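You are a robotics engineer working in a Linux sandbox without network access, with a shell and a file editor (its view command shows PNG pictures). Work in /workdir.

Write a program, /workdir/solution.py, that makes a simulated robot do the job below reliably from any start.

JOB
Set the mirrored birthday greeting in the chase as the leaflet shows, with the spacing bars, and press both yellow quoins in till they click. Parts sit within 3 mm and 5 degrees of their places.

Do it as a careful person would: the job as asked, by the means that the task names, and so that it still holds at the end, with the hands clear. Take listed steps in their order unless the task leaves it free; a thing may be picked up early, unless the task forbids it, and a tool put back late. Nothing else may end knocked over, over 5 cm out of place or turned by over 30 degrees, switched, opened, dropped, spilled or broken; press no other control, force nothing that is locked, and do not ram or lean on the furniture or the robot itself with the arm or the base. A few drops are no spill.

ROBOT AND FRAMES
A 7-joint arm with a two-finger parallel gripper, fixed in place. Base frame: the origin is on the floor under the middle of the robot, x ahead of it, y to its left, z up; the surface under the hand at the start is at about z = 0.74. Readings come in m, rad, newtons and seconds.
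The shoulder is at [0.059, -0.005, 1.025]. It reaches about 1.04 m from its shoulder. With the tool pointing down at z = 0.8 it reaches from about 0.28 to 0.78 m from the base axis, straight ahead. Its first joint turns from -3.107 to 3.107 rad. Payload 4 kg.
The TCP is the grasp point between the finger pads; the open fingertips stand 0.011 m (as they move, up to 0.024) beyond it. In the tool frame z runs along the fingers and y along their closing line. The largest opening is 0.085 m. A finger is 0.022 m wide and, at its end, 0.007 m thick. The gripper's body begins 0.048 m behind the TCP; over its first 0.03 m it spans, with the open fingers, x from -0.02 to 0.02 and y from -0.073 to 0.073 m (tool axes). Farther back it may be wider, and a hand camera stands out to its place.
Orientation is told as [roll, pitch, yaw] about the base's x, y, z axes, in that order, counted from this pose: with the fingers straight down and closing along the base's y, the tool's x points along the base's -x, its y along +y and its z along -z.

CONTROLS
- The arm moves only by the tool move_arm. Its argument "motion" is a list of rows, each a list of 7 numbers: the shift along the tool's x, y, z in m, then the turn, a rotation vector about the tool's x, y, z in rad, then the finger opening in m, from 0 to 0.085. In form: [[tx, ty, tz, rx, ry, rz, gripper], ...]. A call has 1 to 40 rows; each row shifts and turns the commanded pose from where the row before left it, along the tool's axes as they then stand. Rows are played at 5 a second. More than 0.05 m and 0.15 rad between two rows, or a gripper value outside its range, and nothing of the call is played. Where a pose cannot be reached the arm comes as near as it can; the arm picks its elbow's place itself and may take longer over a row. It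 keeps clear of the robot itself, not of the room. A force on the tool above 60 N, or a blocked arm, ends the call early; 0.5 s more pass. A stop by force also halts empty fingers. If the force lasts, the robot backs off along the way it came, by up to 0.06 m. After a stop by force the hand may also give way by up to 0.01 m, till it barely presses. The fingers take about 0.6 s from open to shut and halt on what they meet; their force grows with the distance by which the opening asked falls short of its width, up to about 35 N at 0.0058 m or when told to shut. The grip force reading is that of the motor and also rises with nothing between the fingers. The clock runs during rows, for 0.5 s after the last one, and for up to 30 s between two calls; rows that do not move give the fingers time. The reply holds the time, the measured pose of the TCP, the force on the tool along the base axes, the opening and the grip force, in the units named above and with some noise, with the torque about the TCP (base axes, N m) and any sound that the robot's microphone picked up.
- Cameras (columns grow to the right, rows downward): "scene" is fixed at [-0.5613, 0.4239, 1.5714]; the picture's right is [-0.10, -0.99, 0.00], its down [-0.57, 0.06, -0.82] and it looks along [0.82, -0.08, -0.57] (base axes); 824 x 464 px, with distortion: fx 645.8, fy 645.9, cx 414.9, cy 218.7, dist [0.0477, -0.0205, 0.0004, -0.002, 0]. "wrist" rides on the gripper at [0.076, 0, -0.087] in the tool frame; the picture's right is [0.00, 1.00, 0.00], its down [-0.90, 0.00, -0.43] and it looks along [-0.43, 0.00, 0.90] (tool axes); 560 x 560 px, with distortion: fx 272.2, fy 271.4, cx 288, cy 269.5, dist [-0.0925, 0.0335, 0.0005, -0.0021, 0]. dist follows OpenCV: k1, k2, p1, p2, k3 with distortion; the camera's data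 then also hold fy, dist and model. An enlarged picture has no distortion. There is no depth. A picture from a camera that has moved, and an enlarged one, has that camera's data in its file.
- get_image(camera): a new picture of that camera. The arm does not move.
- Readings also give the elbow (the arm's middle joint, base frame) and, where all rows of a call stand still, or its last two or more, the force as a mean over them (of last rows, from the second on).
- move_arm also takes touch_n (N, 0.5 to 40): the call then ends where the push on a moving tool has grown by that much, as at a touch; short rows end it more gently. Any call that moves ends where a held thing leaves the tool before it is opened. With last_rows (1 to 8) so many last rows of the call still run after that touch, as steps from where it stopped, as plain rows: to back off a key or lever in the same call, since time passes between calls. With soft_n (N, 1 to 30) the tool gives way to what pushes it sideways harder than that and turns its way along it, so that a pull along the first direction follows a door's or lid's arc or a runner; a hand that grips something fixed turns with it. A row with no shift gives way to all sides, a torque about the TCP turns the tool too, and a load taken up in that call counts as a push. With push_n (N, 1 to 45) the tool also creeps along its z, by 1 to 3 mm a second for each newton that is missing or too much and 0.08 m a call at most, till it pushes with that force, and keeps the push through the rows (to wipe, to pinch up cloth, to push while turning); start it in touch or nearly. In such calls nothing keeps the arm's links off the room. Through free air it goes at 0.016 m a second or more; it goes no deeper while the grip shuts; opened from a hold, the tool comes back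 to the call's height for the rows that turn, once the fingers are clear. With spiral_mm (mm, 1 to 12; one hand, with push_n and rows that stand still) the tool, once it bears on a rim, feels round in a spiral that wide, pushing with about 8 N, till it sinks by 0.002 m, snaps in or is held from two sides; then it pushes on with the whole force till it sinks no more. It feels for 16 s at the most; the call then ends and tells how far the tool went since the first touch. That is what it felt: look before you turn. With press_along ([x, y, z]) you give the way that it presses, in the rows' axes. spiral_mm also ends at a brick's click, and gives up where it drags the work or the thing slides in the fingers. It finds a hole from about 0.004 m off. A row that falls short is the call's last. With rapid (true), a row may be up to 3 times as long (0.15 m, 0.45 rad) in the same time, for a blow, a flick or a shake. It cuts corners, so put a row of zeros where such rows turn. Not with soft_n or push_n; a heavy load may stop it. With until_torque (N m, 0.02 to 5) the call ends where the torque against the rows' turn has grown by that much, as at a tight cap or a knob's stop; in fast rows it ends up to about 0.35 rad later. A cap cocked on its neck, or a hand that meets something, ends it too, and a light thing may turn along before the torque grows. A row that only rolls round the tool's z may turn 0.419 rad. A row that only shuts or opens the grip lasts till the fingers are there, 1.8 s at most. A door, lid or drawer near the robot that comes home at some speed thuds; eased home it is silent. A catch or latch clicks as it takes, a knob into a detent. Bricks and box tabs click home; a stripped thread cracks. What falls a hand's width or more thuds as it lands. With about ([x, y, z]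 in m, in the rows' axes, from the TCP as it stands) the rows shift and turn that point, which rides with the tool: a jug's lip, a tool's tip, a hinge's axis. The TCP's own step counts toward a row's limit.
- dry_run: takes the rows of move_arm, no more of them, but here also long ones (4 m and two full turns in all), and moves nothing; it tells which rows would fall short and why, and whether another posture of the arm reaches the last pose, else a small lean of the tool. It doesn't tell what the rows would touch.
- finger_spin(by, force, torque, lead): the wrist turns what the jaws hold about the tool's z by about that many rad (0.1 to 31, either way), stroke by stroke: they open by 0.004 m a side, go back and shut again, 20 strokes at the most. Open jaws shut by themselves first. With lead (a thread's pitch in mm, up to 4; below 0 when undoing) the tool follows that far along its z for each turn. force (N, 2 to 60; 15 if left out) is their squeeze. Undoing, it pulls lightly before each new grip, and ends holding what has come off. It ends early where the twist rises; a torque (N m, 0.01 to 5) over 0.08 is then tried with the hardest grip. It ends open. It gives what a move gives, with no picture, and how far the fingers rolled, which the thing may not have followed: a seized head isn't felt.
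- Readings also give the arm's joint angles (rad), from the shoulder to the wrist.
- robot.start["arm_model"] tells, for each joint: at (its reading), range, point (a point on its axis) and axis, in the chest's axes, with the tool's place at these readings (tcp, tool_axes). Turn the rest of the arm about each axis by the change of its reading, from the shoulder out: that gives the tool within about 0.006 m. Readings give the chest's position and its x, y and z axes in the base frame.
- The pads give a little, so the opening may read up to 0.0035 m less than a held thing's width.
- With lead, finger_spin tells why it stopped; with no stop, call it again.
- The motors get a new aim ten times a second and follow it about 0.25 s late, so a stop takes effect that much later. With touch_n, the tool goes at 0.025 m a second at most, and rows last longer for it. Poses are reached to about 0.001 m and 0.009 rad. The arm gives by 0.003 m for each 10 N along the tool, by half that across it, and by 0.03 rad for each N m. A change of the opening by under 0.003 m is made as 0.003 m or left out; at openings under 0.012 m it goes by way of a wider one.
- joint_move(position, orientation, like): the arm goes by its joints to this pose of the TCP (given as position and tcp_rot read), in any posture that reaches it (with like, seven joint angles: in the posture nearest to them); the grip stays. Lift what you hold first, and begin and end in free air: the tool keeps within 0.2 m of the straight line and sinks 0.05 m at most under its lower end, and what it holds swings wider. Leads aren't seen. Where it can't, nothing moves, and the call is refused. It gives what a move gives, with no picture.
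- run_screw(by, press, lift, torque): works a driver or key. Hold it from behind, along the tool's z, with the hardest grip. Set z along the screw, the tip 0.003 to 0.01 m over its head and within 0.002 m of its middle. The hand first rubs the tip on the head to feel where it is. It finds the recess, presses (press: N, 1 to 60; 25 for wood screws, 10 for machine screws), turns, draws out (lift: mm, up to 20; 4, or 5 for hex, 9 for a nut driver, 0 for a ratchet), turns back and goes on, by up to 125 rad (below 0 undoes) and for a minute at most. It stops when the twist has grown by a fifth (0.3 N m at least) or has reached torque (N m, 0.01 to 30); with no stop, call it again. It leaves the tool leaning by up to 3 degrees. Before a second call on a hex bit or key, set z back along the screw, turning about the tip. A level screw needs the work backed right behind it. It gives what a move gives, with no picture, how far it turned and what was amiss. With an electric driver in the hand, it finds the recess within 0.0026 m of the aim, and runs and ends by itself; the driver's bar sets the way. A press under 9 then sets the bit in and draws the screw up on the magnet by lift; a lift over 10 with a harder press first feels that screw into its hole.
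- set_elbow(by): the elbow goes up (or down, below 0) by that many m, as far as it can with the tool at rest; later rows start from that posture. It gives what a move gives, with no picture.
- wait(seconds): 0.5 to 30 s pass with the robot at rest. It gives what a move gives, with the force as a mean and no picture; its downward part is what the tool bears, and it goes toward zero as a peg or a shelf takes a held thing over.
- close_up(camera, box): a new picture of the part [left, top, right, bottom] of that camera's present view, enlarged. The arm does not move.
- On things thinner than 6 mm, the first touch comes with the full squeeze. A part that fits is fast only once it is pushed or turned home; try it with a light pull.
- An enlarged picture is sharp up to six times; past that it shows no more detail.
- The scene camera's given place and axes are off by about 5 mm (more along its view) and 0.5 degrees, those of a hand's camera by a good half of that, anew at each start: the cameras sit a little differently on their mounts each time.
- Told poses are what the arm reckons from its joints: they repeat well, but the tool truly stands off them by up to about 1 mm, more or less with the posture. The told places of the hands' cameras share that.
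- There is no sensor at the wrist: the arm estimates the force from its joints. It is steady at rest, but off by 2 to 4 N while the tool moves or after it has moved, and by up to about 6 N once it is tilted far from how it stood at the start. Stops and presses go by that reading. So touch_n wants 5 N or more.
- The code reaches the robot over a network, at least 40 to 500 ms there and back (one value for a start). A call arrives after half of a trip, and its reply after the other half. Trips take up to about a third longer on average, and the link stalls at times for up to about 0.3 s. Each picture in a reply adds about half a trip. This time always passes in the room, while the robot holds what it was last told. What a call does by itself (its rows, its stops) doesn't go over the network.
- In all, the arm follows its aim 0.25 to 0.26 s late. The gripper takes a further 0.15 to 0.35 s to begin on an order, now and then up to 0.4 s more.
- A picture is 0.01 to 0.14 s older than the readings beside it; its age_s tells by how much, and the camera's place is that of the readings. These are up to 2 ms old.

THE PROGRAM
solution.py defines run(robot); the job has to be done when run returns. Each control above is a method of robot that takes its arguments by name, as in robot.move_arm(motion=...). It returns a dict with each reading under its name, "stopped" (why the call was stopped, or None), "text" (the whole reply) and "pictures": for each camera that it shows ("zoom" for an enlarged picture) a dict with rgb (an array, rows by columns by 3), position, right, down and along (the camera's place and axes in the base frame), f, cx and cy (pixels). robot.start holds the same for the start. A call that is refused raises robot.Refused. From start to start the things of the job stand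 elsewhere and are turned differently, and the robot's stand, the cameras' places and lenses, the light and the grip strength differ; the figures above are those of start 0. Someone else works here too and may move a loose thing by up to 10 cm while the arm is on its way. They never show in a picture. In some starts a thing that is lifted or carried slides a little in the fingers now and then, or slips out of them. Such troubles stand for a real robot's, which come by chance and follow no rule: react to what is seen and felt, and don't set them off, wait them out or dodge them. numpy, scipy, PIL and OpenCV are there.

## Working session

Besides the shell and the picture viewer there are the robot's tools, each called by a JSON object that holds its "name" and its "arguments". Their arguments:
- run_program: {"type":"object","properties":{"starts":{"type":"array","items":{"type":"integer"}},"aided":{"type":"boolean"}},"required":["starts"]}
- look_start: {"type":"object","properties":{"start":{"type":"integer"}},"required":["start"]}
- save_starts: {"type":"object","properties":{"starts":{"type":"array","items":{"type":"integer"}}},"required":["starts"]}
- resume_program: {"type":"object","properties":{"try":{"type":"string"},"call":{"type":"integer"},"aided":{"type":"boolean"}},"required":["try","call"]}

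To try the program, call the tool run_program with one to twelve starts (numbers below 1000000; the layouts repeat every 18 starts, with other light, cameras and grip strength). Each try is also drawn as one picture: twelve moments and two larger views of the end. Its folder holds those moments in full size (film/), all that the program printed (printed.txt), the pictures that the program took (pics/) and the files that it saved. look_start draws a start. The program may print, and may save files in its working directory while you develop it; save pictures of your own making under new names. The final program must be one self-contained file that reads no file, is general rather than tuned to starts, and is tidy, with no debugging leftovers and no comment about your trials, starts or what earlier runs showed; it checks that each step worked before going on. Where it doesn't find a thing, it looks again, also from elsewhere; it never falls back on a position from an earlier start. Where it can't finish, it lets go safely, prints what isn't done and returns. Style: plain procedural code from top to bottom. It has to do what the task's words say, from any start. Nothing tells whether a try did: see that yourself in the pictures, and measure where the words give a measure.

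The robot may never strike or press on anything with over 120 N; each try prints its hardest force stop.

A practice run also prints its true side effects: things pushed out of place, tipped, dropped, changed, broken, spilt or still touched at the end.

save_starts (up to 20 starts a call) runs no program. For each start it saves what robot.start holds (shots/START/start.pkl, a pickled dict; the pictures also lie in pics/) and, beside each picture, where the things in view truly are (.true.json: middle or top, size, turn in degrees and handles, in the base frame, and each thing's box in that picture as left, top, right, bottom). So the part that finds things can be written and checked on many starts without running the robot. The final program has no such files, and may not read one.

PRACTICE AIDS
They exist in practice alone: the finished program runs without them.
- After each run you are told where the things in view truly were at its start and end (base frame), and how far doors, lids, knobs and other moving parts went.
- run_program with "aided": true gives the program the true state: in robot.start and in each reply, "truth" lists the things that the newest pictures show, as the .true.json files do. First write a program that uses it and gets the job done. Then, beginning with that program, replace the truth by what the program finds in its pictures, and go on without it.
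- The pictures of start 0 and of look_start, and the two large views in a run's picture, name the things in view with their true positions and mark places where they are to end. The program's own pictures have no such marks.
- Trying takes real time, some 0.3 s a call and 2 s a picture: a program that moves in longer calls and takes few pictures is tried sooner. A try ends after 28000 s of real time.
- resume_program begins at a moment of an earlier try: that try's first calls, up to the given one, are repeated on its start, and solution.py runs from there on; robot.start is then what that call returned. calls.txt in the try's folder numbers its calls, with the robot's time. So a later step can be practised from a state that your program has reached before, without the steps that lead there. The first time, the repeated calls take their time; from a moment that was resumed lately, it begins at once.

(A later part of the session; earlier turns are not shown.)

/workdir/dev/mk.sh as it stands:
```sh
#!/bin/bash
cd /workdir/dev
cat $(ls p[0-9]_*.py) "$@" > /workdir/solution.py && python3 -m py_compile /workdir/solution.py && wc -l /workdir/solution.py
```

```bash
cd /workdir/dev && ./mk.sh && wc -l /workdir/solution.py && python3 -c "import ast;ast.parse(open('/workdir/solution.py').read())" && grep -n "open(\|pickle\|dbg\|truth\|trace" /workdir/solution.py; sed -n 1,420p /workdir/solution.py
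```

```text
1826 /workdir/solution.py
1826 /workdir/solution.py
1525:    R = max((R @ twin for twin in twins), key=np.trace)
1685:        thing["pose"] = joined(S["chase"], (max(QUARTER_TURNS, key=lambda Q: np.trace(Q.T @ R)), centre + gain * way))
"""Sets the mirrored greeting "HAPPY BIRTHDAY" in the printer's chase and locks it with the quoins.

Lengths are in metres unless marked MM.  A pose is (R, p): axes as columns and a position, in the base
frame.  A box is (R, centre, half sizes).  The frame of the chase has its origin in the middle of the
chase, z up and the yellow marks on the -y wall; every part has those same axes when it is in place.
"""
from functools import lru_cache
from itertools import combinations, product, takewhile

import cv2
import numpy as np
from scipy.spatial.transform import Rotation

MM = 0.001
X, Y, UP = LEVEL = np.eye(3)
NO_SHIFT = LEVEL, np.zeros(3)
S = {}  # what is known about the robot and the table


# ---------------------------------------------------------------- geometry

def turn(vector):
    return cv2.Rodrigues(np.asarray(vector, float))[0]


def turn_vector(R):
    return Rotation.from_matrix(R).as_rotvec()


def about_z(angle):
    return turn(angle * UP)


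def dot(a, b):
    return np.einsum("...i,...i", a, b)


def norm(v):
    return np.sqrt(dot(v, v))


def unit(v):
    return v / np.maximum(norm(v), 1e-12)[..., None]


def wrap(angle):
    return (angle + np.pi) % (2 * np.pi) - np.pi


def ramp(value, zero, one):
    return np.minimum(np.maximum((value - zero) / (one - zero), 0), 1)


def either_way(*values):
    return [0] + [sign * value for value in values for sign in (1, -1)]


def level_shifts(*steps):
    """A square grid of shifts, the shortest first."""
    return sorted(np.array(list(product(either_way(*steps), either_way(*steps), [0]))), key=norm)


def turn_between(a, b):
    axis = np.cross(a, b)
    return turn(unit(axis) * np.arctan2(norm(axis), a @ b))


def joined(outer, inner):
    return outer[0] @ inner[0], outer[1] + outer[0] @ inner[1]


def inverse(pose):
    return pose[0].T, -pose[1] @ pose[0]


def shifted(pose, shift):
    return pose[0], pose[1] + shift


def box_between(pose, low, high):
    low, high = np.minimum(low, high), np.maximum(low, high)
    return pose[0], pose[1] + pose[0] @ (low + high) / 2, (high - low) / 2


def stacked(boxes):
    return [np.array(column) for column in zip(*boxes)]


def gaps(boxes, others):
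    """Table of the distances between two lists of boxes, by separating axes; below 0 they overlap."""
    (A, a, half_a), (B, b, half_b) = stacked(boxes), stacked(others)
    between = b[None] - a[:, None]
    table = np.maximum(
        (abs(between @ A) - half_a[:, None]).max(-1) - norm(half_b)[None],
        (abs(between.swapaxes(0, 1) @ B) - half_b[:, None]).max(-1).T - norm(half_a)[:, None])
    i, j = np.nonzero(table < 0.03)
    rows_a, rows_b = A[i].swapaxes(1, 2), B[j].swapaxes(1, 2)
    crossed = np.cross(rows_a[:, :, None], rows_b[:, None]).reshape(-1, 9, 3)
    axes = np.concatenate([rows_a, rows_b, unit(crossed + 1e-6 * rows_a[:, :1])], axis=1)
    table[i, j] = (abs(axes @ between[i, j, :, None]) - abs(axes @ A[i]) @ half_a[i, :, None]
                   - abs(axes @ B[j]) @ half_b[j, :, None]).max((1, 2), initial=-1.0)
    return table


def hidden(points, eye, boxes):
    """Which points lie behind one of the boxes, seen from the eye."""
    R, centre, half = stacked(boxes)
    start = np.einsum("bi,bij->jb", eye - centre, R)[..., None]
    rays = R.transpose(2, 0, 1) @ (points - eye).T + 1e-12
    a, b = (-half.T[..., None] - start) / rays, (half.T[..., None] - start) / rays
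    enter, leave = np.minimum(a, b).max(0), np.maximum(a, b).min(0)
    return ((enter < leave) & (leave > 0) & (enter < 1 - 1.5 * MM / norm(points - eye))).any(0)


def corners_of(box):
    return box[1] + np.array(list(product((-1, 1), repeat=3))) * box[2] @ box[0].T


def bottom(box):
    return box[1][2] - abs(box[0][2]) @ box[2]


# ---------------------------------------------------------------- the kit, as the leaflet shows it

def bowl(x, top, bottom, depth):
    t = np.linspace(0, np.pi, 9)
    return list(zip(x - depth * np.sin(t), (top + bottom + (top - bottom) * np.cos(t)) / 2))


def counter(stem, x, top, bottom, depth):
    return [(stem, top), *bowl(x, top, bottom, depth), (stem, bottom)]


def both_halves(half):
    return half + [(-x, y) for x, y in half[::-1]]


def oblong(x0, x1, y0, y1):
    return [(x0, y0), (x1, y0), (x1, y1), (x0, y1)]


# Width of the block, outline of the raised letter and its holes, in mm.
TYPE = {
    "*": (30, both_halves([(0, 12.8), (3.4, 3.7), (13.1, 3.3), (5.5, -2.8), (8.1, -12.2), (0, -6.8)])),
    "H": (24, both_halves([(5.2, 3), (5.2, 15), (10.25, 15), (10.25, -15), (5.2, -15), (5.2, -2)])),
    "A": (27, both_halves([(3, 15), (11.75, -15), (7, -15), (4.6, -7.4)]), both_halves([(0, 9.8), (3.4, -2.7)])),
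    "Y": (26, both_halves([(0, 2.4), (6.1, 15), (11.25, 15), (2.5, -2.6), (2.5, -15)])),
    "T": (20, both_halves([(8.25, 15), (8.25, 10.2), (2.05, 10.2), (2.05, -15)])),
    "I": (12, oblong(-3.25, 3.25, -15, 15)),
    "D": (25, counter(10.75, 1.2, 15, -15, 11.9), counter(5.9, 1.2, 10.2, -10.2, 6.6)),
    "P": (21, [(8.75, -15), *counter(8.75, -0.8, 15, -4.4, 8)[:-1], (4.3, -4.4), (4.3, -15)],
          counter(4.3, -0.8, 10.1, 0.4, 3.5)),
    "R": (23, [(9.75, -15), *counter(9.75, -0.8, 15, -3.8, 7.7)[:8], (-3.9, -2.8), (-9.75, -15), (-4.8, -15),
               (0.3, -3.8), (5.4, -3.8), (5.4, -15)], counter(5.4, -0.8, 10.1, 1, 3.3)),
    "B": (22, [*counter(9.25, -1.2, 15, -1.2, 6.9)[:8], (-4.8, 0.8), *counter(9.25, -1.5, 2.2, -15, 7.75)[3:]],
          counter(4.8, -0.6, 10.4, 2.7, 3.2), counter(4.8, -1.2, -1.7, -10.4, 3.7)),
}
ROWS = ("*HAPPY*", "BIRTHDAY")
INSIDE = np.array([98.5, 57.6]) * MM  # half the opening of the chase
FLOOR = 6 * MM                        # its floor, over the table
WALL = 20 * MM                        # top of its walls, over the table
MAT = 9 * MM                          # top of the mats, over the table
RIM, CREASE, MARK, TOP = range(4)     # edges: against the background, within one colour, round a marking, of a top
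QUARTER_TURNS = [np.round(R) for R in Rotation.create_group("O").as_matrix()]


def edge_points(a, b):
    count = int(np.clip(round(norm(b - a) / (3 * MM)), 1, 14))
    return a + (np.arange(count)[:, None] + 0.7) / (count + 0.4) * (b - a)


def box_edges(half):
    edges = []
    for along in range(3):
        i, j = (along + 1) % 3, (along + 2) % 3
        for a, b in product((LEVEL[i], -LEVEL[i]), (LEVEL[j], -LEVEL[j])):
            ends = (a + b - LEVEL[along]) * half, (a + b + LEVEL[along]) * half
            edges += [(p, LEVEL[along], [2 * half[j] * a, 2 * half[i] * b], a + b, RIM) for p in edge_points(*ends)]
    return edges


def top_edges(polygon, height, sort, outward):
    corners = np.c_[polygon, np.full(len(polygon), height)]
    following = np.roll(corners, -1, axis=0)
    sense = (-1 if outward else 1) * np.sign(np.cross(corners, following)[:, 2].sum())
    return [(p, unit(b - a), [UP, UP], sense * np.cross(UP, unit(b - a)), sort)
            for a, b in zip(corners, following) if norm(b - a) > MM for p in edge_points(a, b)]


def face_spots(half, faces):
    """Points spread over faces of a box, and the normals there."""
    ticks = [np.linspace(MM - h, h - MM, int(np.clip(h / MM, 4, 18))) for h in half]
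    return stacked((spot, side * LEVEL[axis]) for axis, side in faces
                   for spot in product(*ticks[:axis], [side * half[axis]], *ticks[axis + 1:]))


def on_stamp(points):
    return 128 + 5 * points[..., :2] / MM


def make_shape(size, colour, marks=(), holes=(), lines=(), relief=0.0, either_way=False, shiny=False):
    """A box of one colour with markings on its top.  A shiny one shows its top only: its sides mirror the table."""
    half = np.array(size) * MM / 2
    marks, holes, lines = ([np.array(polygon) * MM for polygon in polygons] for polygons in (marks, holes, lines))
    edges = top_edges(oblong(-1, 1, -1, 1) * half[:2], half[2], TOP, True) if shiny else box_edges(half)
    for polygons, sort, outward in ((marks, MARK, False), (holes, MARK, True), (lines, CREASE, False)):
        edges += [edge for polygon in polygons for edge in top_edges(polygon, half[2], sort, outward)]
    same = [R for R in QUARTER_TURNS if np.allclose(abs(R) @ half, half)
            and (R[2, 2] > 0 or not (marks or shiny)) and (R[0, 0] > 0 or not marks or either_way)]
    turns = [LEVEL]
    for R in [] if shiny or lines else QUARTER_TURNS:
        if not any(np.allclose(R @ twin, other) for twin in same for other in turns):
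            turns.append(R)
    stamp = np.zeros((256, 256), np.float32)
    cv2.fillPoly(stamp, [np.int32(16 * on_stamp(polygon)) for polygon in marks + holes], 1, shift=4)
    shape = dict(zip(("points", "along", "faces", "away", "sort"), stacked(edges)))
    shape.update(zip(("spots", "normals"), face_spots(half, [(2, 1)] if shiny else product(range(3), (-1, 1)))))
    return dict(shape, half=half, colour=colour, drawn=marks + holes + lines, relief=relief * MM, same=same,
                turns=turns, stamp=cv2.GaussianBlur(stamp, (0, 0), 2))


SHAPES = {letter: make_shape((width, 36, 21), "wood", [outer], holes, relief=2, either_way=letter == "I")
          for letter, (width, outer, *holes) in TYPE.items()}
SHAPES["brown bar"] = make_shape((179, 12, 14), "brown")
SHAPES["red bar"] = make_shape((16, 84, 14), "red")
SHAPES["silver bar"] = make_shape((195, 14, 14), "grey", shiny=True)
SHAPES["quoin"] = make_shape((48, 16, 17), "yellow", [oblong(-19, 19, -1.1, 1.1)], either_way=True)
SHAPES["chase"] = make_shape((225, 143.2, 20), "grey", [oblong(20, 72, -68.1, -61.1), oblong(-72, -20, -68.1, -61.1)],
                             lines=[oblong(-98.5, 98.5, -57.6, 57.6)], relief=0.8)
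KIT = [*ROWS[0], "brown bar", *ROWS[1], "red bar", "silver bar", "quoin", "quoin"]  # in the order of setting


def name_of(kind):
    return "star block" if kind == "*" else f"letter {kind}" if kind in TYPE else kind


def body(kind, pose, raised=True):
    half = SHAPES[kind]["half"]
    return box_between(pose, -half, half + raised * SHAPES[kind]["relief"] * UP)


def chase_boxes(pose):
    half = SHAPES["chase"]["half"]
    boxes = [box_between(pose, -half, [*half[:2], FLOOR - half[2]])]
    for side in (-1, 1):
        boxes.append(box_between(pose, [side * INSIDE[0], -half[1], -half[2]], half * [side, 1, 1]))
        boxes.append(box_between(pose, [-half[0], side * INSIDE[1], -half[2]], half * [1, side, 1]))
    return boxes


# ---------------------------------------------------------------- the hand

DOWN = np.diag([-1.0, 1.0, -1.0])  # tool axes at roll = pitch = yaw = 0
CAMERA_AT = np.array([0.076, 0.0, -0.087])
CAMERA_AXES = np.array([[0, -0.903, -0.43], [1, 0, 0], [0, -0.43, 0.903]])  # right, down and along, as columns
OPEN = 0.085
PAD = 7 * MM


def fingertip(opening):
    """How far the fingertips stand beyond the TCP."""
    return np.sqrt(0.0575 ** 2 - (opening / 2 - 0.0057) ** 2) - 0.033


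def finger_boxes(pose, opening):
    """The two pads first, then the brackets and links behind them."""
    tip, inner = fingertip(opening), opening / 2
    pieces = ((0.011, 0.0, PAD, 0.0, 0.038), (0.011, PAD, 0.012, 0.006, 0.02), (0.013, PAD, 0.02, 0.02, 0.04),
              (0.02, 0.0, 0.03, 0.04, 0.07))
    return [box_between(pose, [-wide, side * (inner + y0), tip - z1], [wide, side * (inner + y1), tip - z0])
            for wide, y0, y1, z0, z1 in pieces for side in (-1, 1)]


def hand_boxes(pose, opening):
    return finger_boxes(pose, opening) + [
        box_between(pose, [-0.02, -0.073, -0.078], [0.02, 0.073, -0.048]),
        box_between(pose, [-0.042, -0.062, -0.13], [0.042, 0.062, -0.078]),
        box_between(pose, [-0.047, -0.047, -0.35], [0.047, 0.047, -0.13]),
        box_between(pose, [0.04, -0.048, -0.13], [0.102, 0.048, -0.076])]


# ---------------------------------------------------------------- pictures

STEPS = np.linspace(-1, 1, 21)


def view_of(picture, hand=()):
    """A picture with its camera, and a mask that leaves out the boxes of the fingers."""
    u, _, v = np.linalg.svd(np.array([picture[key] for key in ("right", "down", "along")]).T)
    told = u @ v, np.array(picture["position"], float)
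    image = cv2.GaussianBlur(picture["rgb"].astype(np.float32), (0, 0), 0.7)
    view = {"image": image, "told": told, "pose": joined(told, S["mount"]),
            "f": picture["f"], "centre": np.array([picture["cx"], picture["cy"]])}
    view["mask"] = cv2.erode(uncovered(view, hand), np.ones((5, 5)), borderValue=0)
    return view


def uncovered(view, boxes):
    mask = np.ones(view["image"].shape[:2], np.uint8)
    for box in boxes:
        cv2.fillConvexPoly(mask, cv2.convexHull(np.int32(np.clip(project(view, corners_of(box)), -3000, 3000))), 0)
    return mask


def project(view, points):
    R, eye = view["pose"]
    q = (points - eye) @ R
    return q[..., :2] / np.maximum(q[..., 2:], 1e-3) * view["f"] + view["centre"]


def framed(view, pixels):
    return sample(view["mask"], pixels if pixels.ndim == 3 else pixels[None]).reshape(pixels.shape[:-1]) > 0


def sample(image, pixels):
    return cv2.remap(image, pixels.astype(np.float32), None, cv2.INTER_LINEAR, borderMode=cv2.BORDER_REPLICATE)


def tint(rgb):
    logs = np.log(rgb + 4)
    return logs[..., :2] - logs[..., 1:]


def table_tint(view):
    """The colour cast of a picture: that of its bright, nearly grey surfaces."""
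    light, tints = view["image"].mean(-1), tint(view["image"])
    return np.median(tints[(light > np.percentile(light, 55)) & (abs(tints).max(-1) < 0.2)], axis=0)


def likeness(rgb, colour):
    """How much pixels look like one of the colours of the kit, from 0 to 1, whatever their brightness."""
    tints = tint(rgb) - S["white"].astype(np.float32)
    red, yellow = tints[..., 0], tints[..., 1]
    redder_than_wood = red - 0.05 - 0.35 * yellow
    if colour == "wood":
        return ramp(yellow, 0.07, 0.2) * ramp(yellow, 0.65, 0.52) * ramp(abs(redder_than_wood), 0.16, 0.08)
    if colour == "yellow":
        return ramp(yellow, 0.3, 0.55) * ramp(redder_than_wood, 0.0, -0.06)
    if colour == "red":
        return ramp(red - yellow, 0.2, 0.42)
    if colour == "brown":
        return ramp(redder_than_wood, 0.04, 0.11) * ramp(yellow, 0.03, 0.11) * ramp(red - yellow, 0.35, 0.22)
    if colour == "green":
        return ramp(red, -0.07, -0.13) * ramp(yellow, -0.08, -0.02)
    return ramp(abs(red), 0.14, 0.07) * ramp(abs(yellow + 0.03), 0.18, 0.1)


def outline(shape, pose, view, boxes):
    """The edge points that a view shows, the way across each edge away from the shape's colour, and their sorts."""
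    R, centre = pose
    eye = view["pose"][1]
    rays = unit((eye - centre) @ R - shape["points"])
    widths = dot(shape["faces"], rays[:, None])
    across = unit(np.cross(shape["along"], rays))
    across *= np.sign(dot(across, shape["away"]))[:, None]
    on_box = shape["sort"] == RIM
    crease = on_box & (widths.min(-1) > max(MM, 3 * norm(eye - centre) / view["f"]))
    shown = np.where(on_box, crease | (widths[:, 0] * widths[:, 1] < 0), widths[:, 0] > 0.3)
    raised = (shape["sort"] == MARK) & (dot(rays, shape["away"]) > 0)
    points = (shape["points"] + shape["relief"] * raised[:, None] * UP) @ R.T + centre
    shown &= framed(view, project(view, points))
    if boxes and shown.any():
        shown[shown] = ~hidden(points[shown], eye, boxes)
    return points[shown], across[shown] @ R.T, np.where(crease, CREASE, shape["sort"])[shown]


def find_edges(shape, pose, view, radius, boxes):
    """Searches across the expected edges.  Gives for each point the offset of the best edge and how well it suits."""
    points, across, sort = outline(shape, pose, view, boxes)
    if len(points) < 4:
        return None
    pixel = norm(view["pose"][1] - pose[1]) / view["f"]
    step = max(radius / 7, 0.5 * pixel)
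    middle = project(view, points)
    ends = project(view, points + 10 * step * across) - middle
    rgb = sample(view["image"], middle[:, None] + STEPS[:, None] * ends[:, None])
    slope = norm(rgb[:, 3:-1] - rgb[:, 1:-3]) / (rgb.mean((1, 2))[:, None] + 20)
    own = likeness(rgb, shape["colour"])
    own = np.pad(own, ((0, 0), (2, 2)), mode="edge")
    inside, outside = own[:, :-8], own[:, 8:]
    sort_ = sort[:, None]
    suits = inside * np.where(sort_ == MARK, 1 - outside, np.where(sort_ == CREASE, 0.5 * outside, 1 - 0.6 * outside))
    offsets = np.arange(-8, 9) * step
    best = np.argmax((slope * (0.1 + suits) * np.exp(-0.5 * (offsets / radius) ** 2))[:, 1:-1], axis=1) + 1
    rows = np.arange(len(best))
    for _ in range(2):
        best = np.clip(best + np.argmax(slope[rows[:, None], best[:, None] + [-1, 0, 1]], axis=1) - 1, 1, 15)
    a, b, c = (slope[rows, best + k] for k in (-1, 0, 1))
    offset = offsets[best] + step * np.clip(0.5 * (a - c) / np.minimum(a - 2 * b + c, -1e-6), -1, 1)
    colour = np.where(sort == MARK, suits[rows, best], inside[rows, best])
    return points, across, offset, ramp(b, 0.02, 0.12) * (0.1 + 0.9 * colour), sort


def edge_equations(shape, pose, view, radius, boxes):
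    """Weighted equations for a shift and turn of the shape that would bring its edges onto those seen."""
    found = find_edges(shape, pose, view, radius, boxes)
    if found is None:
        return np.zeros((0, 6)), np.zeros(0)
    points, across, offset, merit, sort = found
    weight = np.sqrt(merit * np.where(sort == CREASE, 0.4, 1) / (1 + (3 * offset / radius) ** 2)) / radius
    return np.c_[across, np.cross(points - pose[1], across)] * weight[:, None], offset * weight


def stiffness(spread, axes=LEVEL):
    return np.kron(np.eye(2), axes.T) / np.array(spread)[:, None]


FREE = stiffness([0.02, 0.02, 0.02, 1, 1, 1])
UPRIGHT = stiffness([0.02, 0.02, 0.02, 1e-4, 1e-4, 1])
LYING = stiffness([0.02, 0.02, 1e-5, 1e-4, 1e-4, 1])
# How far a fit searches for edges in each of its rounds, in mm.
ROUGH, WIDE, NEAR = (10, 8, 6, 5, 4, 3, 2, 1.4, 1, 1), (4, 4, 3, 3, 2, 2, 1.4, 1, 1), (2.5, 2, 1.4, 1, 0.7, 0.7)


def fit(kind, pose, views, radii, held_by=FREE, boxes=()):
    """Moves a pose until the edges of the shape lie on those in the views; held_by ties it to where it began."""
    (R, centre), boxes = pose, list(boxes)
    for radius in radii:
        rows = [edge_equations(SHAPES[kind], (R, centre), view, radius * MM, boxes) for view in views]
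        back = np.r_[pose[1] - centre, turn_vector(pose[0] @ R.T)]
```

{"name": "run_program", "arguments": {"starts": [20000,20001,20002,20003,20004,20005,20006,20007,20008,20009,20010,20011]}}

```text
start 20000: the program ran to its end; ended at 1909 s after 934 calls; force stops 0; side effects: none; picture: runs/035_start20000/film.png
truly, at the start (base frame, m): steel chase middle [0.434, 0.418, 0.75], turned 26.0 degrees; star block middle [0.666, 0.051, 0.761], turned -32.0 degrees; letter h block middle [0.137, 0.479, 0.752], turned 155.0 degrees; letter a block middle [0.112, 0.598, 0.761], turned -43.0 degrees; letter p block middle [0.393, 0.592, 0.761], turned -176.0 degrees; letter p block middle [0.623, 0.151, 0.761], turned -161.0 degrees; letter y block middle [0.233, 0.444, 0.761], turned 172.0 degrees; star block middle [0.206, 0.525, 0.761], turned -141.0 degrees; letter b block middle [0.312, 0.586, 0.761], turned -120.0 degrees; letter i block middle [0.27, 0.628, 0.761], turned -65.0 degrees; letter r block middle [0.525, 0.06, 0.752], turned -90.0 degrees; letter t block middle [0.222, 0.571, 0.761], turned 59.0 degrees; letter h block middle [0.334, 0.691, 0.752], turned -126.0 degrees; letter d block middle [0.538, 0.206, 0.761], turned -138.0 degrees; letter a block middle [0.158, 0.686, 0.761], turned 100.0 degrees; letter y block middle [0.211, 0.76, 0.758], turned 35.0 degrees
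truly, at the end (base frame, m): steel chase middle [0.435, 0.418, 0.75], turned 26.0 degrees; star block middle [0.358, 0.425, 0.758], turned 26.0 degrees; letter h block middle [0.468, 0.478, 0.758], turned 26.0 degrees; letter a block middle [0.445, 0.467, 0.758], turned 26.0 degrees; letter p block middle [0.405, 0.447, 0.758], turned 26.0 degrees; letter p block middle [0.423, 0.457, 0.758], turned 26.0 degrees; letter y block middle [0.377, 0.381, 0.758], turned 26.0 degrees; star block middle [0.492, 0.49, 0.758], turned 26.0 degrees; letter b block middle [0.517, 0.449, 0.758], turned 26.0 degrees; letter i block middle [0.502, 0.441, 0.758], turned -154.0 degrees; letter r block middle [0.486, 0.434, 0.758], turned 26.0 degrees; letter t block middle [0.466, 0.424, 0.758], turned 26.0 degrees; letter h block middle [0.447, 0.415, 0.758], turned 26.0 degrees; letter d block middle [0.425, 0.404, 0.758], turned 26.0 degrees; letter a block middle [0.401, 0.392, 0.758], turned 26.0 degrees; letter y block middle [0.383, 0.437, 0.758], turned 26.0 degrees
The forme is set and both quoins have clicked.

start 20001: the program ran to its end; ended at 1512 s after 775 calls; force stops 0; side effects: none; picture: runs/035_start20001/film.png
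truly, at the start (base frame, m): steel chase middle [0.425, 0.381, 0.75], turned 34.0 degrees; star block middle [0.502, 0.018, 0.752], turned -26.0 degrees; letter h block middle [0.158, 0.572, 0.761], turned -48.0 degrees; letter a block middle [0.098, 0.585, 0.761], turned 29.0 degrees; letter p block middle [0.136, 0.449, 0.761], turned -145.0 degrees; letter p block middle [0.539, -0.015, 0.752], turned -56.0 degrees; letter y block middle [0.261, 0.573, 0.761], turned 28.0 degrees; star block middle [0.286, 0.633, 0.757], turned 19.0 degrees; letter b block middle [0.321, 0.528, 0.761], turned 158.0 degrees; letter i block middle [0.086, 0.489, 0.761], turned 15.0 degrees; letter r block middle [0.602, 0.002, 0.761], turned 46.0 degrees; letter t block middle [0.129, 0.528, 0.761], turned -148.0 degrees; letter h block middle [0.133, 0.677, 0.761], turned -11.0 degrees; letter d block middle [0.461, 0.163, 0.761], turned 51.0 degrees; letter a block middle [0.186, 0.477, 0.761], turned -180.0 degrees; letter y block middle [0.217, 0.647, 0.761], turned -39.0 degrees
truly, at the end (base frame, m): steel chase middle [0.425, 0.381, 0.75], turned 34.0 degrees; star block middle [0.471, 0.461, 0.758], turned 34.0 degrees; letter h block middle [0.449, 0.446, 0.758], turned 34.0 degrees; letter a block middle [0.428, 0.432, 0.758], turned 34.0 degrees; letter p block middle [0.391, 0.406, 0.758], turned 34.0 degrees; letter p block middle [0.408, 0.418, 0.758], turned 34.0 degrees; letter y block middle [0.374, 0.336, 0.758], turned 34.0 degrees; star block middle [0.348, 0.377, 0.758], turned 34.0 degrees; letter b block middle [0.502, 0.424, 0.758], turned 34.0 degrees; letter i block middle [0.488, 0.414, 0.758], turned 34.0 degrees; letter r block middle [0.473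, 0.404, 0.758], turned 34.0 degrees; letter t block middle [0.455, 0.392, 0.758], turned 34.0 degrees; letter h block middle [0.437, 0.38, 0.758], turned 34.0 degrees; letter d block middle [0.417, 0.366, 0.758], turned 34.0 degrees; letter a block middle [0.396, 0.351, 0.758], turned 34.0 degrees; letter y block middle [0.371, 0.393, 0.758], turned 34.0 degrees
The red bar slipped out of the fingers.
The forme is set and both quoins have clicked.

start 20002: the program ran to its end; ended at 1651 s after 778 calls; force stops 0; side effects: none; picture: runs/035_start20002/film.png
truly, at the start (base frame, m): steel chase middle [0.571, 0.286, 0.75], turned -135.0 degrees; star block middle [0.738, 0.068, 0.761], turned -9.0 degrees; letter h block middle [0.319, 0.509, 0.761], turned -52.0 degrees; letter a block middle [0.326, 0.597, 0.761], turned -49.0 degrees; letter p block middle [0.381, 0.411, 0.761], turned -112.0 degrees; letter p block middle [0.661, 0.059, 0.761], turned -58.0 degrees; letter y block middle [0.285, 0.397, 0.761], turned -80.0 degrees; star block middle [0.459, 0.436, 0.761], turned 165.0 degrees; letter b block middle [0.347, 0.363, 0.761], turned -164.0 degrees; letter i block middle [0.224, 0.497, 0.761], turned -76.0 degrees; letter r block middle [0.681, 0.01, 0.761], turned 135.0 degrees; letter t block middle [0.262, 0.456, 0.761], turned -41.0 degrees; letter h block middle [0.371, 0.641, 0.758], turned 170.0 degrees; letter d block middle [0.604, 0.101, 0.761], turned 117.0 degrees; letter a block middle [0.18, 0.524, 0.758], turned -109.0 degrees; letter y block middle [0.47, 0.535, 0.758], turned 127.0 degrees
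truly, at the end (base frame, m): steel chase middle [0.571, 0.286, 0.75], turned -135.0 degrees; star block middle [0.646, 0.304, 0.758], turned -135.0 degrees; letter h block middle [0.56, 0.218, 0.758], turned -135.0 degrees; letter a block middle [0.578, 0.236, 0.758], turned -135.0 degrees; letter p block middle [0.609, 0.268, 0.758], turned -135.0 degrees; letter p block middle [0.594, 0.253, 0.758], turned -135.0 degrees; letter y block middle [0.626, 0.284, 0.758], turned -135.0 degrees; star block middle [0.541, 0.199, 0.758], turned -135.0 degrees; letter b block middle [0.504, 0.23, 0.758], turned -135.0 degrees; letter i block middle [0.516, 0.242, 0.758], turned -135.0 degrees; letter r block middle [0.528, 0.254, 0.758], turned -135.0 degrees; letter t block middle [0.543, 0.269, 0.758], turned -135.0 degrees; letter h block middle [0.559, 0.285, 0.758], turned -135.0 degrees; letter d block middle [0.576, 0.302, 0.758], turned -135.0 degrees; letter a block middle [0.594, 0.321, 0.758], turned -135.0 degrees; letter y block middle [0.613, 0.34, 0.758], turned -135.0 degrees
The forme is set and both quoins have clicked.

start 20003: the program ran to its end; ended at 1674 s after 827 calls; force stops 0; side effects: none; picture: runs/035_start20003/film.png
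truly, at the start (base frame, m): steel chase middle [0.571, 0.383, 0.75], turned -46.0 degrees; star block middle [0.619, 0.077, 0.756], turned -144.0 degrees; letter h block middle [0.285, 0.569, 0.761], turned 55.0 degrees; letter a block middle [0.216, 0.464, 0.752], turned -139.0 degrees; letter p block middle [0.176, 0.542, 0.761], turned 106.0 degrees; letter p block middle [0.694, 0.105, 0.761], turned 131.0 degrees; letter y block middle [0.409, 0.565, 0.761], turned 104.0 degrees; star block middle [0.438, 0.485, 0.761], turned 173.0 degrees; letter b block middle [0.472, 0.565, 0.761], turned -32.0 degrees; letter i block middle [0.303, 0.49, 0.761], turned 28.0 degrees; letter r block middle [0.834, 0.042, 0.755], turned 175.0 degrees; letter t block middle [0.261, 0.513, 0.761], turned -35.0 degrees; letter h block middle [0.292, 0.683, 0.761], turned -63.0 degrees; letter d block middle [0.603, 0.166, 0.761], turned 171.0 degrees; letter a block middle [0.256, 0.642, 0.761], turned -140.0 degrees; letter y block middle [0.35, 0.51, 0.761], turned 64.0 degrees
truly, at the end (base frame, m): steel chase middle [0.571, 0.383, 0.75], turned -46.0 degrees; star block middle [0.554, 0.458, 0.758], turned -46.0 degrees; letter h block middle [0.639, 0.37, 0.758], turned -46.0 degrees; letter a block middle [0.536, 0.407, 0.758], turned -46.0 degrees; letter p block middle [0.59, 0.421, 0.758], turned -46.0 degrees; letter p block middle [0.604, 0.406, 0.758], turned -46.0 degrees; letter y block middle [0.517, 0.426, 0.758], turned -46.0 degrees; star block middle [0.657, 0.351, 0.758], turned -46.0 degrees; letter b block middle [0.625, 0.314, 0.758], turned -46.0 degrees; letter i block middle [0.613, 0.326, 0.758], turned -46.0 degrees; letter r block middle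 [0.601, 0.339, 0.758], turned -46.0 degrees; letter t block middle [0.587, 0.355, 0.758], turned -46.0 degrees; letter h block middle [0.571, 0.371, 0.758], turned -46.0 degrees; letter d block middle [0.554, 0.388, 0.758], turned -46.0 degrees; letter a block middle [0.621, 0.388, 0.758], turned -46.0 degrees; letter y block middle [0.574, 0.438, 0.758], turned -46.0 degrees
The silver bar slipped out of the fingers.
The grip on the silver bar missed.
Not done: silver bar, quoin, quoin.

start 20004: the program ran to its end; ended at 1678 s after 837 calls; force stops 0; side effects: none; picture: runs/035_start20004/film.png
truly, at the start (base frame, m): steel chase middle [0.527, -0.129, 0.75], turned -41.0 degrees; star block middle [0.327, -0.539, 0.752], turned -112.0 degrees; letter h block middle [0.43, 0.161, 0.761], turned -71.0 degrees; letter a block middle [0.387, 0.226, 0.761], turned 3.0 degrees; letter p block middle [0.594, 0.166, 0.761], turned 125.0 degrees; letter p block middle [0.309, -0.437, 0.752], turned -111.0 degrees; letter y block middle [0.598, 0.274, 0.761], turned -50.0 degrees; star block middle [0.475, 0.051, 0.761], turned -44.0 degrees; letter b block middle [0.499, 0.128, 0.761], turned -19.0 degrees; letter i block middle [0.526, 0.222, 0.761], turned -169.0 degrees; letter r block middle [0.465, -0.506, 0.761], turned -83.0 degrees; letter t block middle [0.338, 0.145, 0.752], turned 45.0 degrees; letter h block middle [0.563, 0.099, 0.761], turned 65.0 degrees; letter d block middle [0.396, -0.355, 0.761], turned 69.0 degrees; letter a block middle [0.412, 0.062, 0.761], turned 1.0 degrees; letter y block middle [0.554, 0.035, 0.761], turned 121.0 degrees
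truly, at the end (base frame, m): steel chase middle [0.527, -0.129, 0.75], turned -41.0 degrees; star block middle [0.503, -0.057, 0.758], turned -41.0 degrees; letter h block middle [0.529, -0.142, 0.758], turned -41.0 degrees; letter a block middle [0.49, -0.109, 0.758], turned -41.0 degrees; letter p block middle [0.558, -0.104, 0.758], turned -41.0 degrees; letter p block middle [0.542, -0.09, 0.758], turned -41.0 degrees; letter y block middle [0.47, -0.092, 0.758], turned -41.0 degrees; star block middle [0.616, -0.154, 0.758], turned -41.0 degrees; letter b block middle [0.588, -0.193, 0.758], turned -41.0 degrees; letter i block middle [0.575, -0.182, 0.758], turned -41.0 degrees; letter r block middle [0.562, -0.17, 0.758], turned -41.0 degrees; letter t block middle [0.546, -0.156, 0.758], turned -41.0 degrees; letter h block middle [0.596, -0.136, 0.758], turned -41.0 degrees; letter d block middle [0.51, -0.126, 0.758], turned -41.0 degrees; letter a block middle [0.576, -0.119, 0.758], turned -41.0 degrees; letter y block middle [0.524, -0.075, 0.758], turned -41.0 degrees
The grip on the letter A missed.
The silver bar caught on its way in.
The silver bar caught on its way in.
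The forme is set and both quoins have clicked.

start 20005: the program ran to its end; ended at 1584 s after 806 calls; force stops 0; side effects: none; picture: runs/035_start20005/film.png
truly, at the start (base frame, m): steel chase middle [0.492, -0.071, 0.75], turned -91.0 degrees; star block middle [0.344, -0.522, 0.752], turned -85.0 degrees; letter h block middle [0.504, 0.226, 0.761], turned -96.0 degrees; letter a block middle [0.402, 0.293, 0.761], turned -88.0 degrees; letter p block middle [0.576, 0.216, 0.761], turned -78.0 degrees; letter p block middle [0.306, -0.329, 0.752], turned 88.0 degrees; letter y block middle [0.573, 0.163, 0.761], turned -30.0 degrees; star block middle [0.506, 0.122, 0.761], turned -157.0 degrees; letter b block middle [0.568, 0.099, 0.761], turned -51.0 degrees; letter i block middle [0.484, 0.279, 0.761], turned -171.0 degrees; letter r block middle [0.314, -0.439, 0.752], turned -124.0 degrees; letter t block middle [0.55, 0.299, 0.761], turned 10.0 degrees; letter h block middle [0.629, 0.302, 0.752], turned -2.0 degrees; letter d block middle [0.41, -0.259, 0.761], turned -58.0 degrees; letter a block middle [0.434, 0.112, 0.761], turned 146.0 degrees; letter y block middle [0.45, 0.174, 0.761], turned 147.0 degrees
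truly, at the end (base frame, m): steel chase middle [0.492, -0.071, 0.75], turned -91.0 degrees; star block middle [0.533, -0.006, 0.758], turned -91.0 degrees; letter h block middle [0.531, -0.128, 0.758], turned -91.0 degrees; letter a block middle [0.531, -0.102, 0.758], turned -91.0 degrees; letter p block middle [0.531, -0.078, 0.758], turned -91.0 degrees; letter p block middle [0.532, -0.057, 0.758], turned -91.0 degrees; letter y block middle [0.532, -0.034, 0.758], turned -91.0 degrees; star block middle [0.53, -0.155, 0.758], turned -91.0 degrees; letter b block middle [0.482, -0.158, 0.758], turned -91.0 degrees; letter i block middle [0.482, -0.141, 0.758], turned 89.0 degrees; letter r block middle [0.483, -0.124, 0.758], turned -91.0 degrees; letter t block middle [0.483, -0.102, 0.758], turned -91.0 degrees; letter h block middle [0.483, -0.08, 0.758], turned -91.0 degrees; letter d block middle [0.484, -0.056, 0.758], turned -91.0 degrees; letter a block middle [0.484, -0.03, 0.758], turned -91.0 degrees; letter y block middle [0.485, -0.003, 0.758], turned -91.0 degrees
The forme is set and both quoins have clicked.

start 20006: the program ran to its end; ended at 1581 s after 786 calls; force stops 0; side effects: none; picture: runs/035_start20006/film.png
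truly, at the start (base frame, m): steel chase middle [0.479, 0.353, 0.75], turned 105.0 degrees; star block middle [0.478, 0.038, 0.752], turned -15.0 degrees; letter h block middle [0.213, 0.543, 0.761], turned -54.0 degrees; letter a block middle [0.115, 0.537, 0.761], turned -47.0 degrees; letter p block middle [0.292, 0.604, 0.761], turned 157.0 degrees; letter p block middle [0.61, 0.076, 0.761], turned 23.0 degrees; letter y block middle [0.38, 0.512, 0.761], turned -51.0 degrees; star block middle [0.232, 0.337, 0.757], turned 13.0 degrees; letter b block middle [0.34, 0.579, 0.761], turned -126.0 degrees; letter i block middle [0.186, 0.609, 0.761], turned -48.0 degrees; letter r block middle [0.534, 0.067, 0.761], turned -31.0 degrees; letter t block middle [0.158, 0.507, 0.761], turned -149.0 degrees; letter h block middle [0.265, 0.516, 0.761], turned 157.0 degrees; letter d block middle [0.544, 0.132, 0.761], turned -147.0 degrees; letter a block middle [0.214, 0.442, 0.761], turned -137.0 degrees; letter y block middle [0.334, 0.454, 0.761], turned 175.0 degrees
truly, at the end (base frame, m): steel chase middle [0.479, 0.353, 0.75], turned 105.0 degrees; star block middle [0.419, 0.423, 0.758], turned 105.0 degrees; letter h block middle [0.426, 0.397, 0.758], turned 105.0 degrees; letter a block middle [0.497, 0.315, 0.758], turned 105.0 degrees; letter p block middle [0.444, 0.329, 0.758], turned 105.0 degrees; letter p block middle [0.439, 0.349, 0.758], turned 105.0 degrees; letter y block middle [0.45, 0.306, 0.758], turned 105.0 degrees; star block middle [0.457, 0.279, 0.758], turned 105.0 degrees; letter b block middle [0.464, 0.44, 0.758], turned 105.0 degrees; letter i block middle [0.469, 0.423, 0.758], turned -75.0 degrees; letter r block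 middle [0.473, 0.406, 0.758], turned 105.0 degrees; letter t block middle [0.479, 0.386, 0.758], turned 105.0 degrees; letter h block middle [0.484, 0.364, 0.758], turned 105.0 degrees; letter d block middle [0.491, 0.341, 0.758], turned 105.0 degrees; letter a block middle [0.432, 0.373, 0.758], turned 105.0 degrees; letter y block middle [0.504, 0.29, 0.758], turned 105.0 degrees
The forme is set and both quoins have clicked.

start 20007: the program ran to its end; ended at 2039 s after 929 calls; force stops 0; side effects: tf t11 on the floor; picture: runs/035_start20007/film.png
truly, at the start (base frame, m): steel chase middle [0.445, 0.358, 0.75], turned -47.0 degrees; star block middle [0.579, -0.038, 0.752], turned 175.0 degrees; letter h block middle [0.158, 0.503, 0.761], turned 38.0 degrees; letter a block middle [0.112, 0.527, 0.761], turned -43.0 degrees; letter p block middle [0.241, 0.318, 0.75], turned 90.0 degrees; letter p block middle [0.526, -0.005, 0.752], turned 12.0 degrees; letter y block middle [0.29, 0.525, 0.761], turned -135.0 degrees; star block middle [0.373, 0.515, 0.761], turned -24.0 degrees; letter b block middle [0.358, 0.572, 0.758], turned -63.0 degrees; letter i block middle [0.216, 0.562, 0.761], turned 136.0 degrees; letter r block middle [0.537, 0.096, 0.761], turned -87.0 degrees; letter t block middle [0.113, 0.456, 0.758], turned 175.0 degrees; letter h block middle [0.272, 0.639, 0.761], turned 141.0 degrees; letter d block middle [0.513, 0.158, 0.761], turned 98.0 degrees; letter a block middle [0.289, 0.433, 0.761], turned -42.0 degrees; letter y block middle [0.196, 0.409, 0.761], turned 155.0 degrees
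truly, at the end (base frame, m): steel chase middle [0.445, 0.358, 0.75], turned -47.0 degrees; star block middle [0.531, 0.323, 0.758], turned -47.0 degrees; letter h block middle [0.513, 0.343, 0.758], turned -47.0 degrees; letter a block middle [0.495, 0.362, 0.758], turned -47.0 degrees; letter p block middle [0.465, 0.395, 0.758], turned -47.0 degrees; letter p block middle [0.479, 0.379, 0.758], turned -47.0 degrees; letter y block middle [0.449, 0.412, 0.758], turned -47.0 degrees; star block middle [0.43, 0.433, 0.758], turned -47.0 degrees; letter b block middle [0.498, 0.287, 0.758], turned -47.0 degrees; letter i block middle [0.486, 0.299, 0.758], turned -47.0 degrees; letter r block middle [0.474, 0.312, 0.758], turned -47.0 degrees; letter h block middle [0.272, 0.639, 0.761], turned 141.0 degrees; letter d block middle [0.513, 0.158, 0.761], turned 98.0 degrees; letter a block middle [0.289, 0.433, 0.761], turned -42.0 degrees; letter y block middle [0.196, 0.409, 0.761], turned 155.0 degrees; brown spacing bar middle [0.463, 0.362, 0.753], turned 133.0 degrees
The grip on the letter P missed.
The letter R slipped out of the fingers.
The letter T slipped out of the fingers.
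Not done: letter T, letter H, letter D, letter A, letter Y, red bar, silver bar, quoin, quoin.

start 20008: the program ran to its end; ended at 1794 s after 843 calls; force stops 0; side effects: none; picture: runs/035_start20008/film.png
truly, at the start (base frame, m): steel chase middle [0.528, -0.039, 0.75], turned -92.0 degrees; star block middle [0.343, -0.384, 0.757], turned 155.0 degrees; letter h block middle [0.335, 0.349, 0.752], turned -142.0 degrees; letter a block middle [0.336, 0.269, 0.752], turned -55.0 degrees; letter p block middle [0.574, 0.274, 0.761], turned -164.0 degrees; letter p block middle [0.397, -0.459, 0.75], turned -96.0 degrees; letter y block middle [0.402, 0.223, 0.761], turned -93.0 degrees; star block middle [0.574, 0.219, 0.761], turned -178.0 degrees; letter b block middle [0.568, 0.136, 0.761], turned -67.0 degrees; letter i block middle [0.469, 0.276, 0.761], turned -176.0 degrees; letter r block middle [0.313, -0.457, 0.752], turned -166.0 degrees; letter t block middle [0.415, 0.324, 0.761], turned -48.0 degrees; letter h block middle [0.556, 0.365, 0.761], turned 72.0 degrees; letter d block middle [0.331, -0.232, 0.752], turned -162.0 degrees; letter a block middle [0.402, 0.163, 0.761], turned -89.0 degrees; letter y block middle [0.502, 0.225, 0.761], turned -63.0 degrees
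truly, at the end (base frame, m): steel chase middle [0.528, -0.039, 0.75], turned -92.0 degrees; star block middle [0.569, 0.025, 0.758], turned -92.0 degrees; letter h block middle [0.519, -0.048, 0.758], turned -92.0 degrees; letter a block middle [0.52, 0.002, 0.758], turned -92.0 degrees; letter p block middle [0.567, -0.047, 0.758], turned -92.0 degrees; letter p block middle [0.568, -0.026, 0.758], turned -92.0 degrees; letter y block middle [0.521, 0.029, 0.758], turned -92.0 degrees; star block middle [0.565, -0.124, 0.758], turned -92.0 degrees; letter b block middle [0.517, -0.126, 0.758], turned -92.0 degrees; letter i block middle [0.517, -0.109, 0.758], turned 88.0 degrees; letter r block middle [0.518, -0.092, 0.758], turned -92.0 degrees; letter t block middle [0.518, -0.07, 0.758], turned -92.0 degrees; letter h block middle [0.566, -0.097, 0.758], turned -92.0 degrees; letter d block middle [0.52, -0.024, 0.758], turned -92.0 degrees; letter a block middle [0.567, -0.071, 0.758], turned -92.0 degrees; letter y block middle [0.569, -0.003, 0.758], turned -92.0 degrees
The letter D slipped out of the fingers.
The forme is set and both quoins have clicked.

start 20009: the program ran to its end; ended at 2178 s after 887 calls; force stops 0; side effects: none; picture: runs/035_start20009/film.png
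truly, at the start (base frame, m): steel chase middle [0.543, 0.301, 0.75], turned -43.0 degrees; star block middle [0.796, 0.021, 0.761], turned 107.0 degrees; letter h block middle [0.281, 0.539, 0.761], turned -74.0 degrees; letter a block middle [0.237, 0.506, 0.761], turned 55.0 degrees; letter p block middle [0.376, 0.397, 0.761], turned 33.0 degrees; letter p block middle [0.678, -0.082, 0.752], turned -60.0 degrees; letter y block middle [0.303, 0.407, 0.761], turned -48.0 degrees; star block middle [0.47, 0.443, 0.761], turned -29.0 degrees; letter b block middle [0.436, 0.596, 0.751], turned -51.0 degrees; letter i block middle [0.234, 0.383, 0.752], turned 107.0 degrees; letter r block middle [0.791, -0.07, 0.752], turned -50.0 degrees; letter t block middle [0.177, 0.441, 0.752], turned -93.0 degrees; letter h block middle [0.366, 0.617, 0.761], turned -111.0 degrees; letter d block middle [0.688, 0.223, 0.758], turned -86.0 degrees; letter a block middle [0.346, 0.364, 0.761], turned -44.0 degrees; letter y block middle [0.404, 0.462, 0.761], turned -145.0 degrees
truly, at the end (base frame, m): steel chase middle [0.543, 0.301, 0.75], turned -43.0 degrees; star block middle [0.522, 0.375, 0.758], turned -43.0 degrees; letter h block middle [0.611, 0.291, 0.758], turned -43.0 degrees; letter a block middle [0.593, 0.309, 0.758], turned -43.0 degrees; letter p block middle [0.575, 0.325, 0.758], turned -43.0 degrees; letter p block middle [0.56, 0.34, 0.758], turned -43.0 degrees; letter y block middle [0.543, 0.356, 0.758], turned -43.0 degrees; star block middle [0.631, 0.273, 0.758], turned -43.0 degrees; letter b block middle [0.601, 0.235, 0.758], turned -43.0 degrees; letter i block middle [0.589, 0.247, 0.758], turned -43.0 degrees; letter r block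 middle [0.576, 0.259, 0.758], turned -43.0 degrees; letter t block middle [0.56, 0.273, 0.758], turned -43.0 degrees; letter h block middle [0.544, 0.288, 0.758], turned -43.0 degrees; letter d block middle [0.526, 0.305, 0.758], turned -43.0 degrees; letter a block middle [0.507, 0.323, 0.758], turned -43.0 degrees; letter y block middle [0.488, 0.341, 0.758], turned -43.0 degrees
The letter A slipped out of the fingers.
The quoin slipped out of the fingers.
Not done: quoin, quoin.

start 20010: the program ran to its end; ended at 1577 s after 778 calls; force stops 0; side effects: none; picture: runs/035_start20010/film.png
truly, at the start (base frame, m): steel chase middle [0.48, 0.312, 0.75], turned 61.0 degrees; star block middle [0.599, -0.076, 0.752], turned -36.0 degrees; letter h block middle [0.14, 0.416, 0.756], turned 118.0 degrees; letter a block middle [0.189, 0.45, 0.761], turned 66.0 degrees; letter p block middle [0.351, 0.563, 0.761], turned 31.0 degrees; letter p block middle [0.72, 0.018, 0.761], turned 113.0 degrees; letter y block middle [0.095, 0.507, 0.757], turned 94.0 degrees; star block middle [0.315, 0.411, 0.761], turned -50.0 degrees; letter b block middle [0.349, 0.472, 0.761], turned -125.0 degrees; letter i block middle [0.318, 0.516, 0.761], turned 133.0 degrees; letter r block middle [0.552, -0.021, 0.752], turned -134.0 degrees; letter t block middle [0.258, 0.593, 0.761], turned -68.0 degrees; letter h block middle [0.405, 0.535, 0.757], turned 144.0 degrees; letter d block middle [0.642, 0.242, 0.757], turned -165.0 degrees; letter a block middle [0.27, 0.376, 0.761], turned -77.0 degrees; letter y block middle [0.288, 0.462, 0.761], turned -50.0 degrees
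truly, at the end (base frame, m): steel chase middle [0.48, 0.312, 0.75], turned 61.0 degrees; star block middle [0.414, 0.274, 0.758], turned 61.0 degrees; letter h block middle [0.473, 0.381, 0.758], turned 61.0 degrees; letter a block middle [0.468, 0.272, 0.758], turned 61.0 degrees; letter p block middle [0.439, 0.319, 0.758], turned 61.0 degrees; letter p block middle [0.449, 0.338, 0.758], turned 61.0 degrees; letter y block middle [0.428, 0.299, 0.758], turned 61.0 degrees; star block middle [0.486, 0.405, 0.758], turned 61.0 degrees; letter b block middle [0.53, 0.385, 0.758], turned 61.0 degrees; letter i block middle [0.522, 0.37, 0.758], turned 61.0 degrees; letter r block middle [0.513, 0.355, 0.758], turned 61.0 degrees; letter t block middle [0.503, 0.336, 0.758], turned 61.0 degrees; letter h block middle [0.492, 0.317, 0.758], turned 61.0 degrees; letter d block middle [0.48, 0.295, 0.758], turned 61.0 degrees; letter a block middle [0.461, 0.359, 0.758], turned 61.0 degrees; letter y block middle [0.455, 0.249, 0.758], turned 61.0 degrees
The forme is set and both quoins have clicked.

start 20011: the program ran to its end; ended at 1599 s after 817 calls; force stops 0; side effects: none; picture: runs/035_start20011/film.png
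truly, at the start (base frame, m): steel chase middle [0.462, 0.421, 0.75], turned -53.0 degrees; star block middle [0.602, -0.02, 0.752], turned 179.0 degrees; letter h block middle [0.219, 0.62, 0.761], turned -54.0 degrees; letter a block middle [0.088, 0.572, 0.758], turned 72.0 degrees; letter p block middle [0.363, 0.595, 0.761], turned -4.0 degrees; letter p block middle [0.601, 0.079, 0.761], turned -147.0 degrees; letter y block middle [0.199, 0.523, 0.761], turned -52.0 degrees; star block middle [0.297, 0.529, 0.761], turned -45.0 degrees; letter b block middle [0.157, 0.723, 0.751], turned -56.0 degrees; letter i block middle [0.18, 0.665, 0.761], turned -44.0 degrees; letter r block middle [0.533, 0.068, 0.752], turned -15.0 degrees; letter t block middle [0.157, 0.593, 0.761], turned 157.0 degrees; letter h block middle [0.121, 0.632, 0.761], turned 155.0 degrees; letter d block middle [0.516, 0.214, 0.761], turned 120.0 degrees; letter a block middle [0.28, 0.591, 0.761], turned 156.0 degrees; letter y block middle [0.298, 0.695, 0.761], turned 85.0 degrees
truly, at the end (base frame, m): steel chase middle [0.462, 0.421, 0.75], turned -53.0 degrees; star block middle [0.544, 0.378, 0.758], turned -53.0 degrees; letter h block middle [0.461, 0.408, 0.758], turned -53.0 degrees; letter a block middle [0.512, 0.42, 0.758], turned -53.0 degrees; letter p block middle [0.485, 0.456, 0.758], turned -53.0 degrees; letter p block middle [0.498, 0.439, 0.758], turned -53.0 degrees; letter y block middle [0.471, 0.475, 0.758], turned -53.0 degrees; star block middle [0.454, 0.497, 0.758], turned -53.0 degrees; letter b block middle [0.508, 0.346, 0.758], turned -53.0 degrees; letter i block middle [0.498, 0.36, 0.758], turned -53.0 degrees; letter r block middle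 [0.487, 0.374, 0.758], turned -53.0 degrees; letter t block middle [0.474, 0.391, 0.758], turned -53.0 degrees; letter h block middle [0.528, 0.4, 0.758], turned -53.0 degrees; letter d block middle [0.446, 0.428, 0.758], turned -53.0 degrees; letter a block middle [0.43, 0.449, 0.758], turned -53.0 degrees; letter y block middle [0.414, 0.47, 0.758], turned -53.0 degrees
The forme is set and both quoins have clicked.
```

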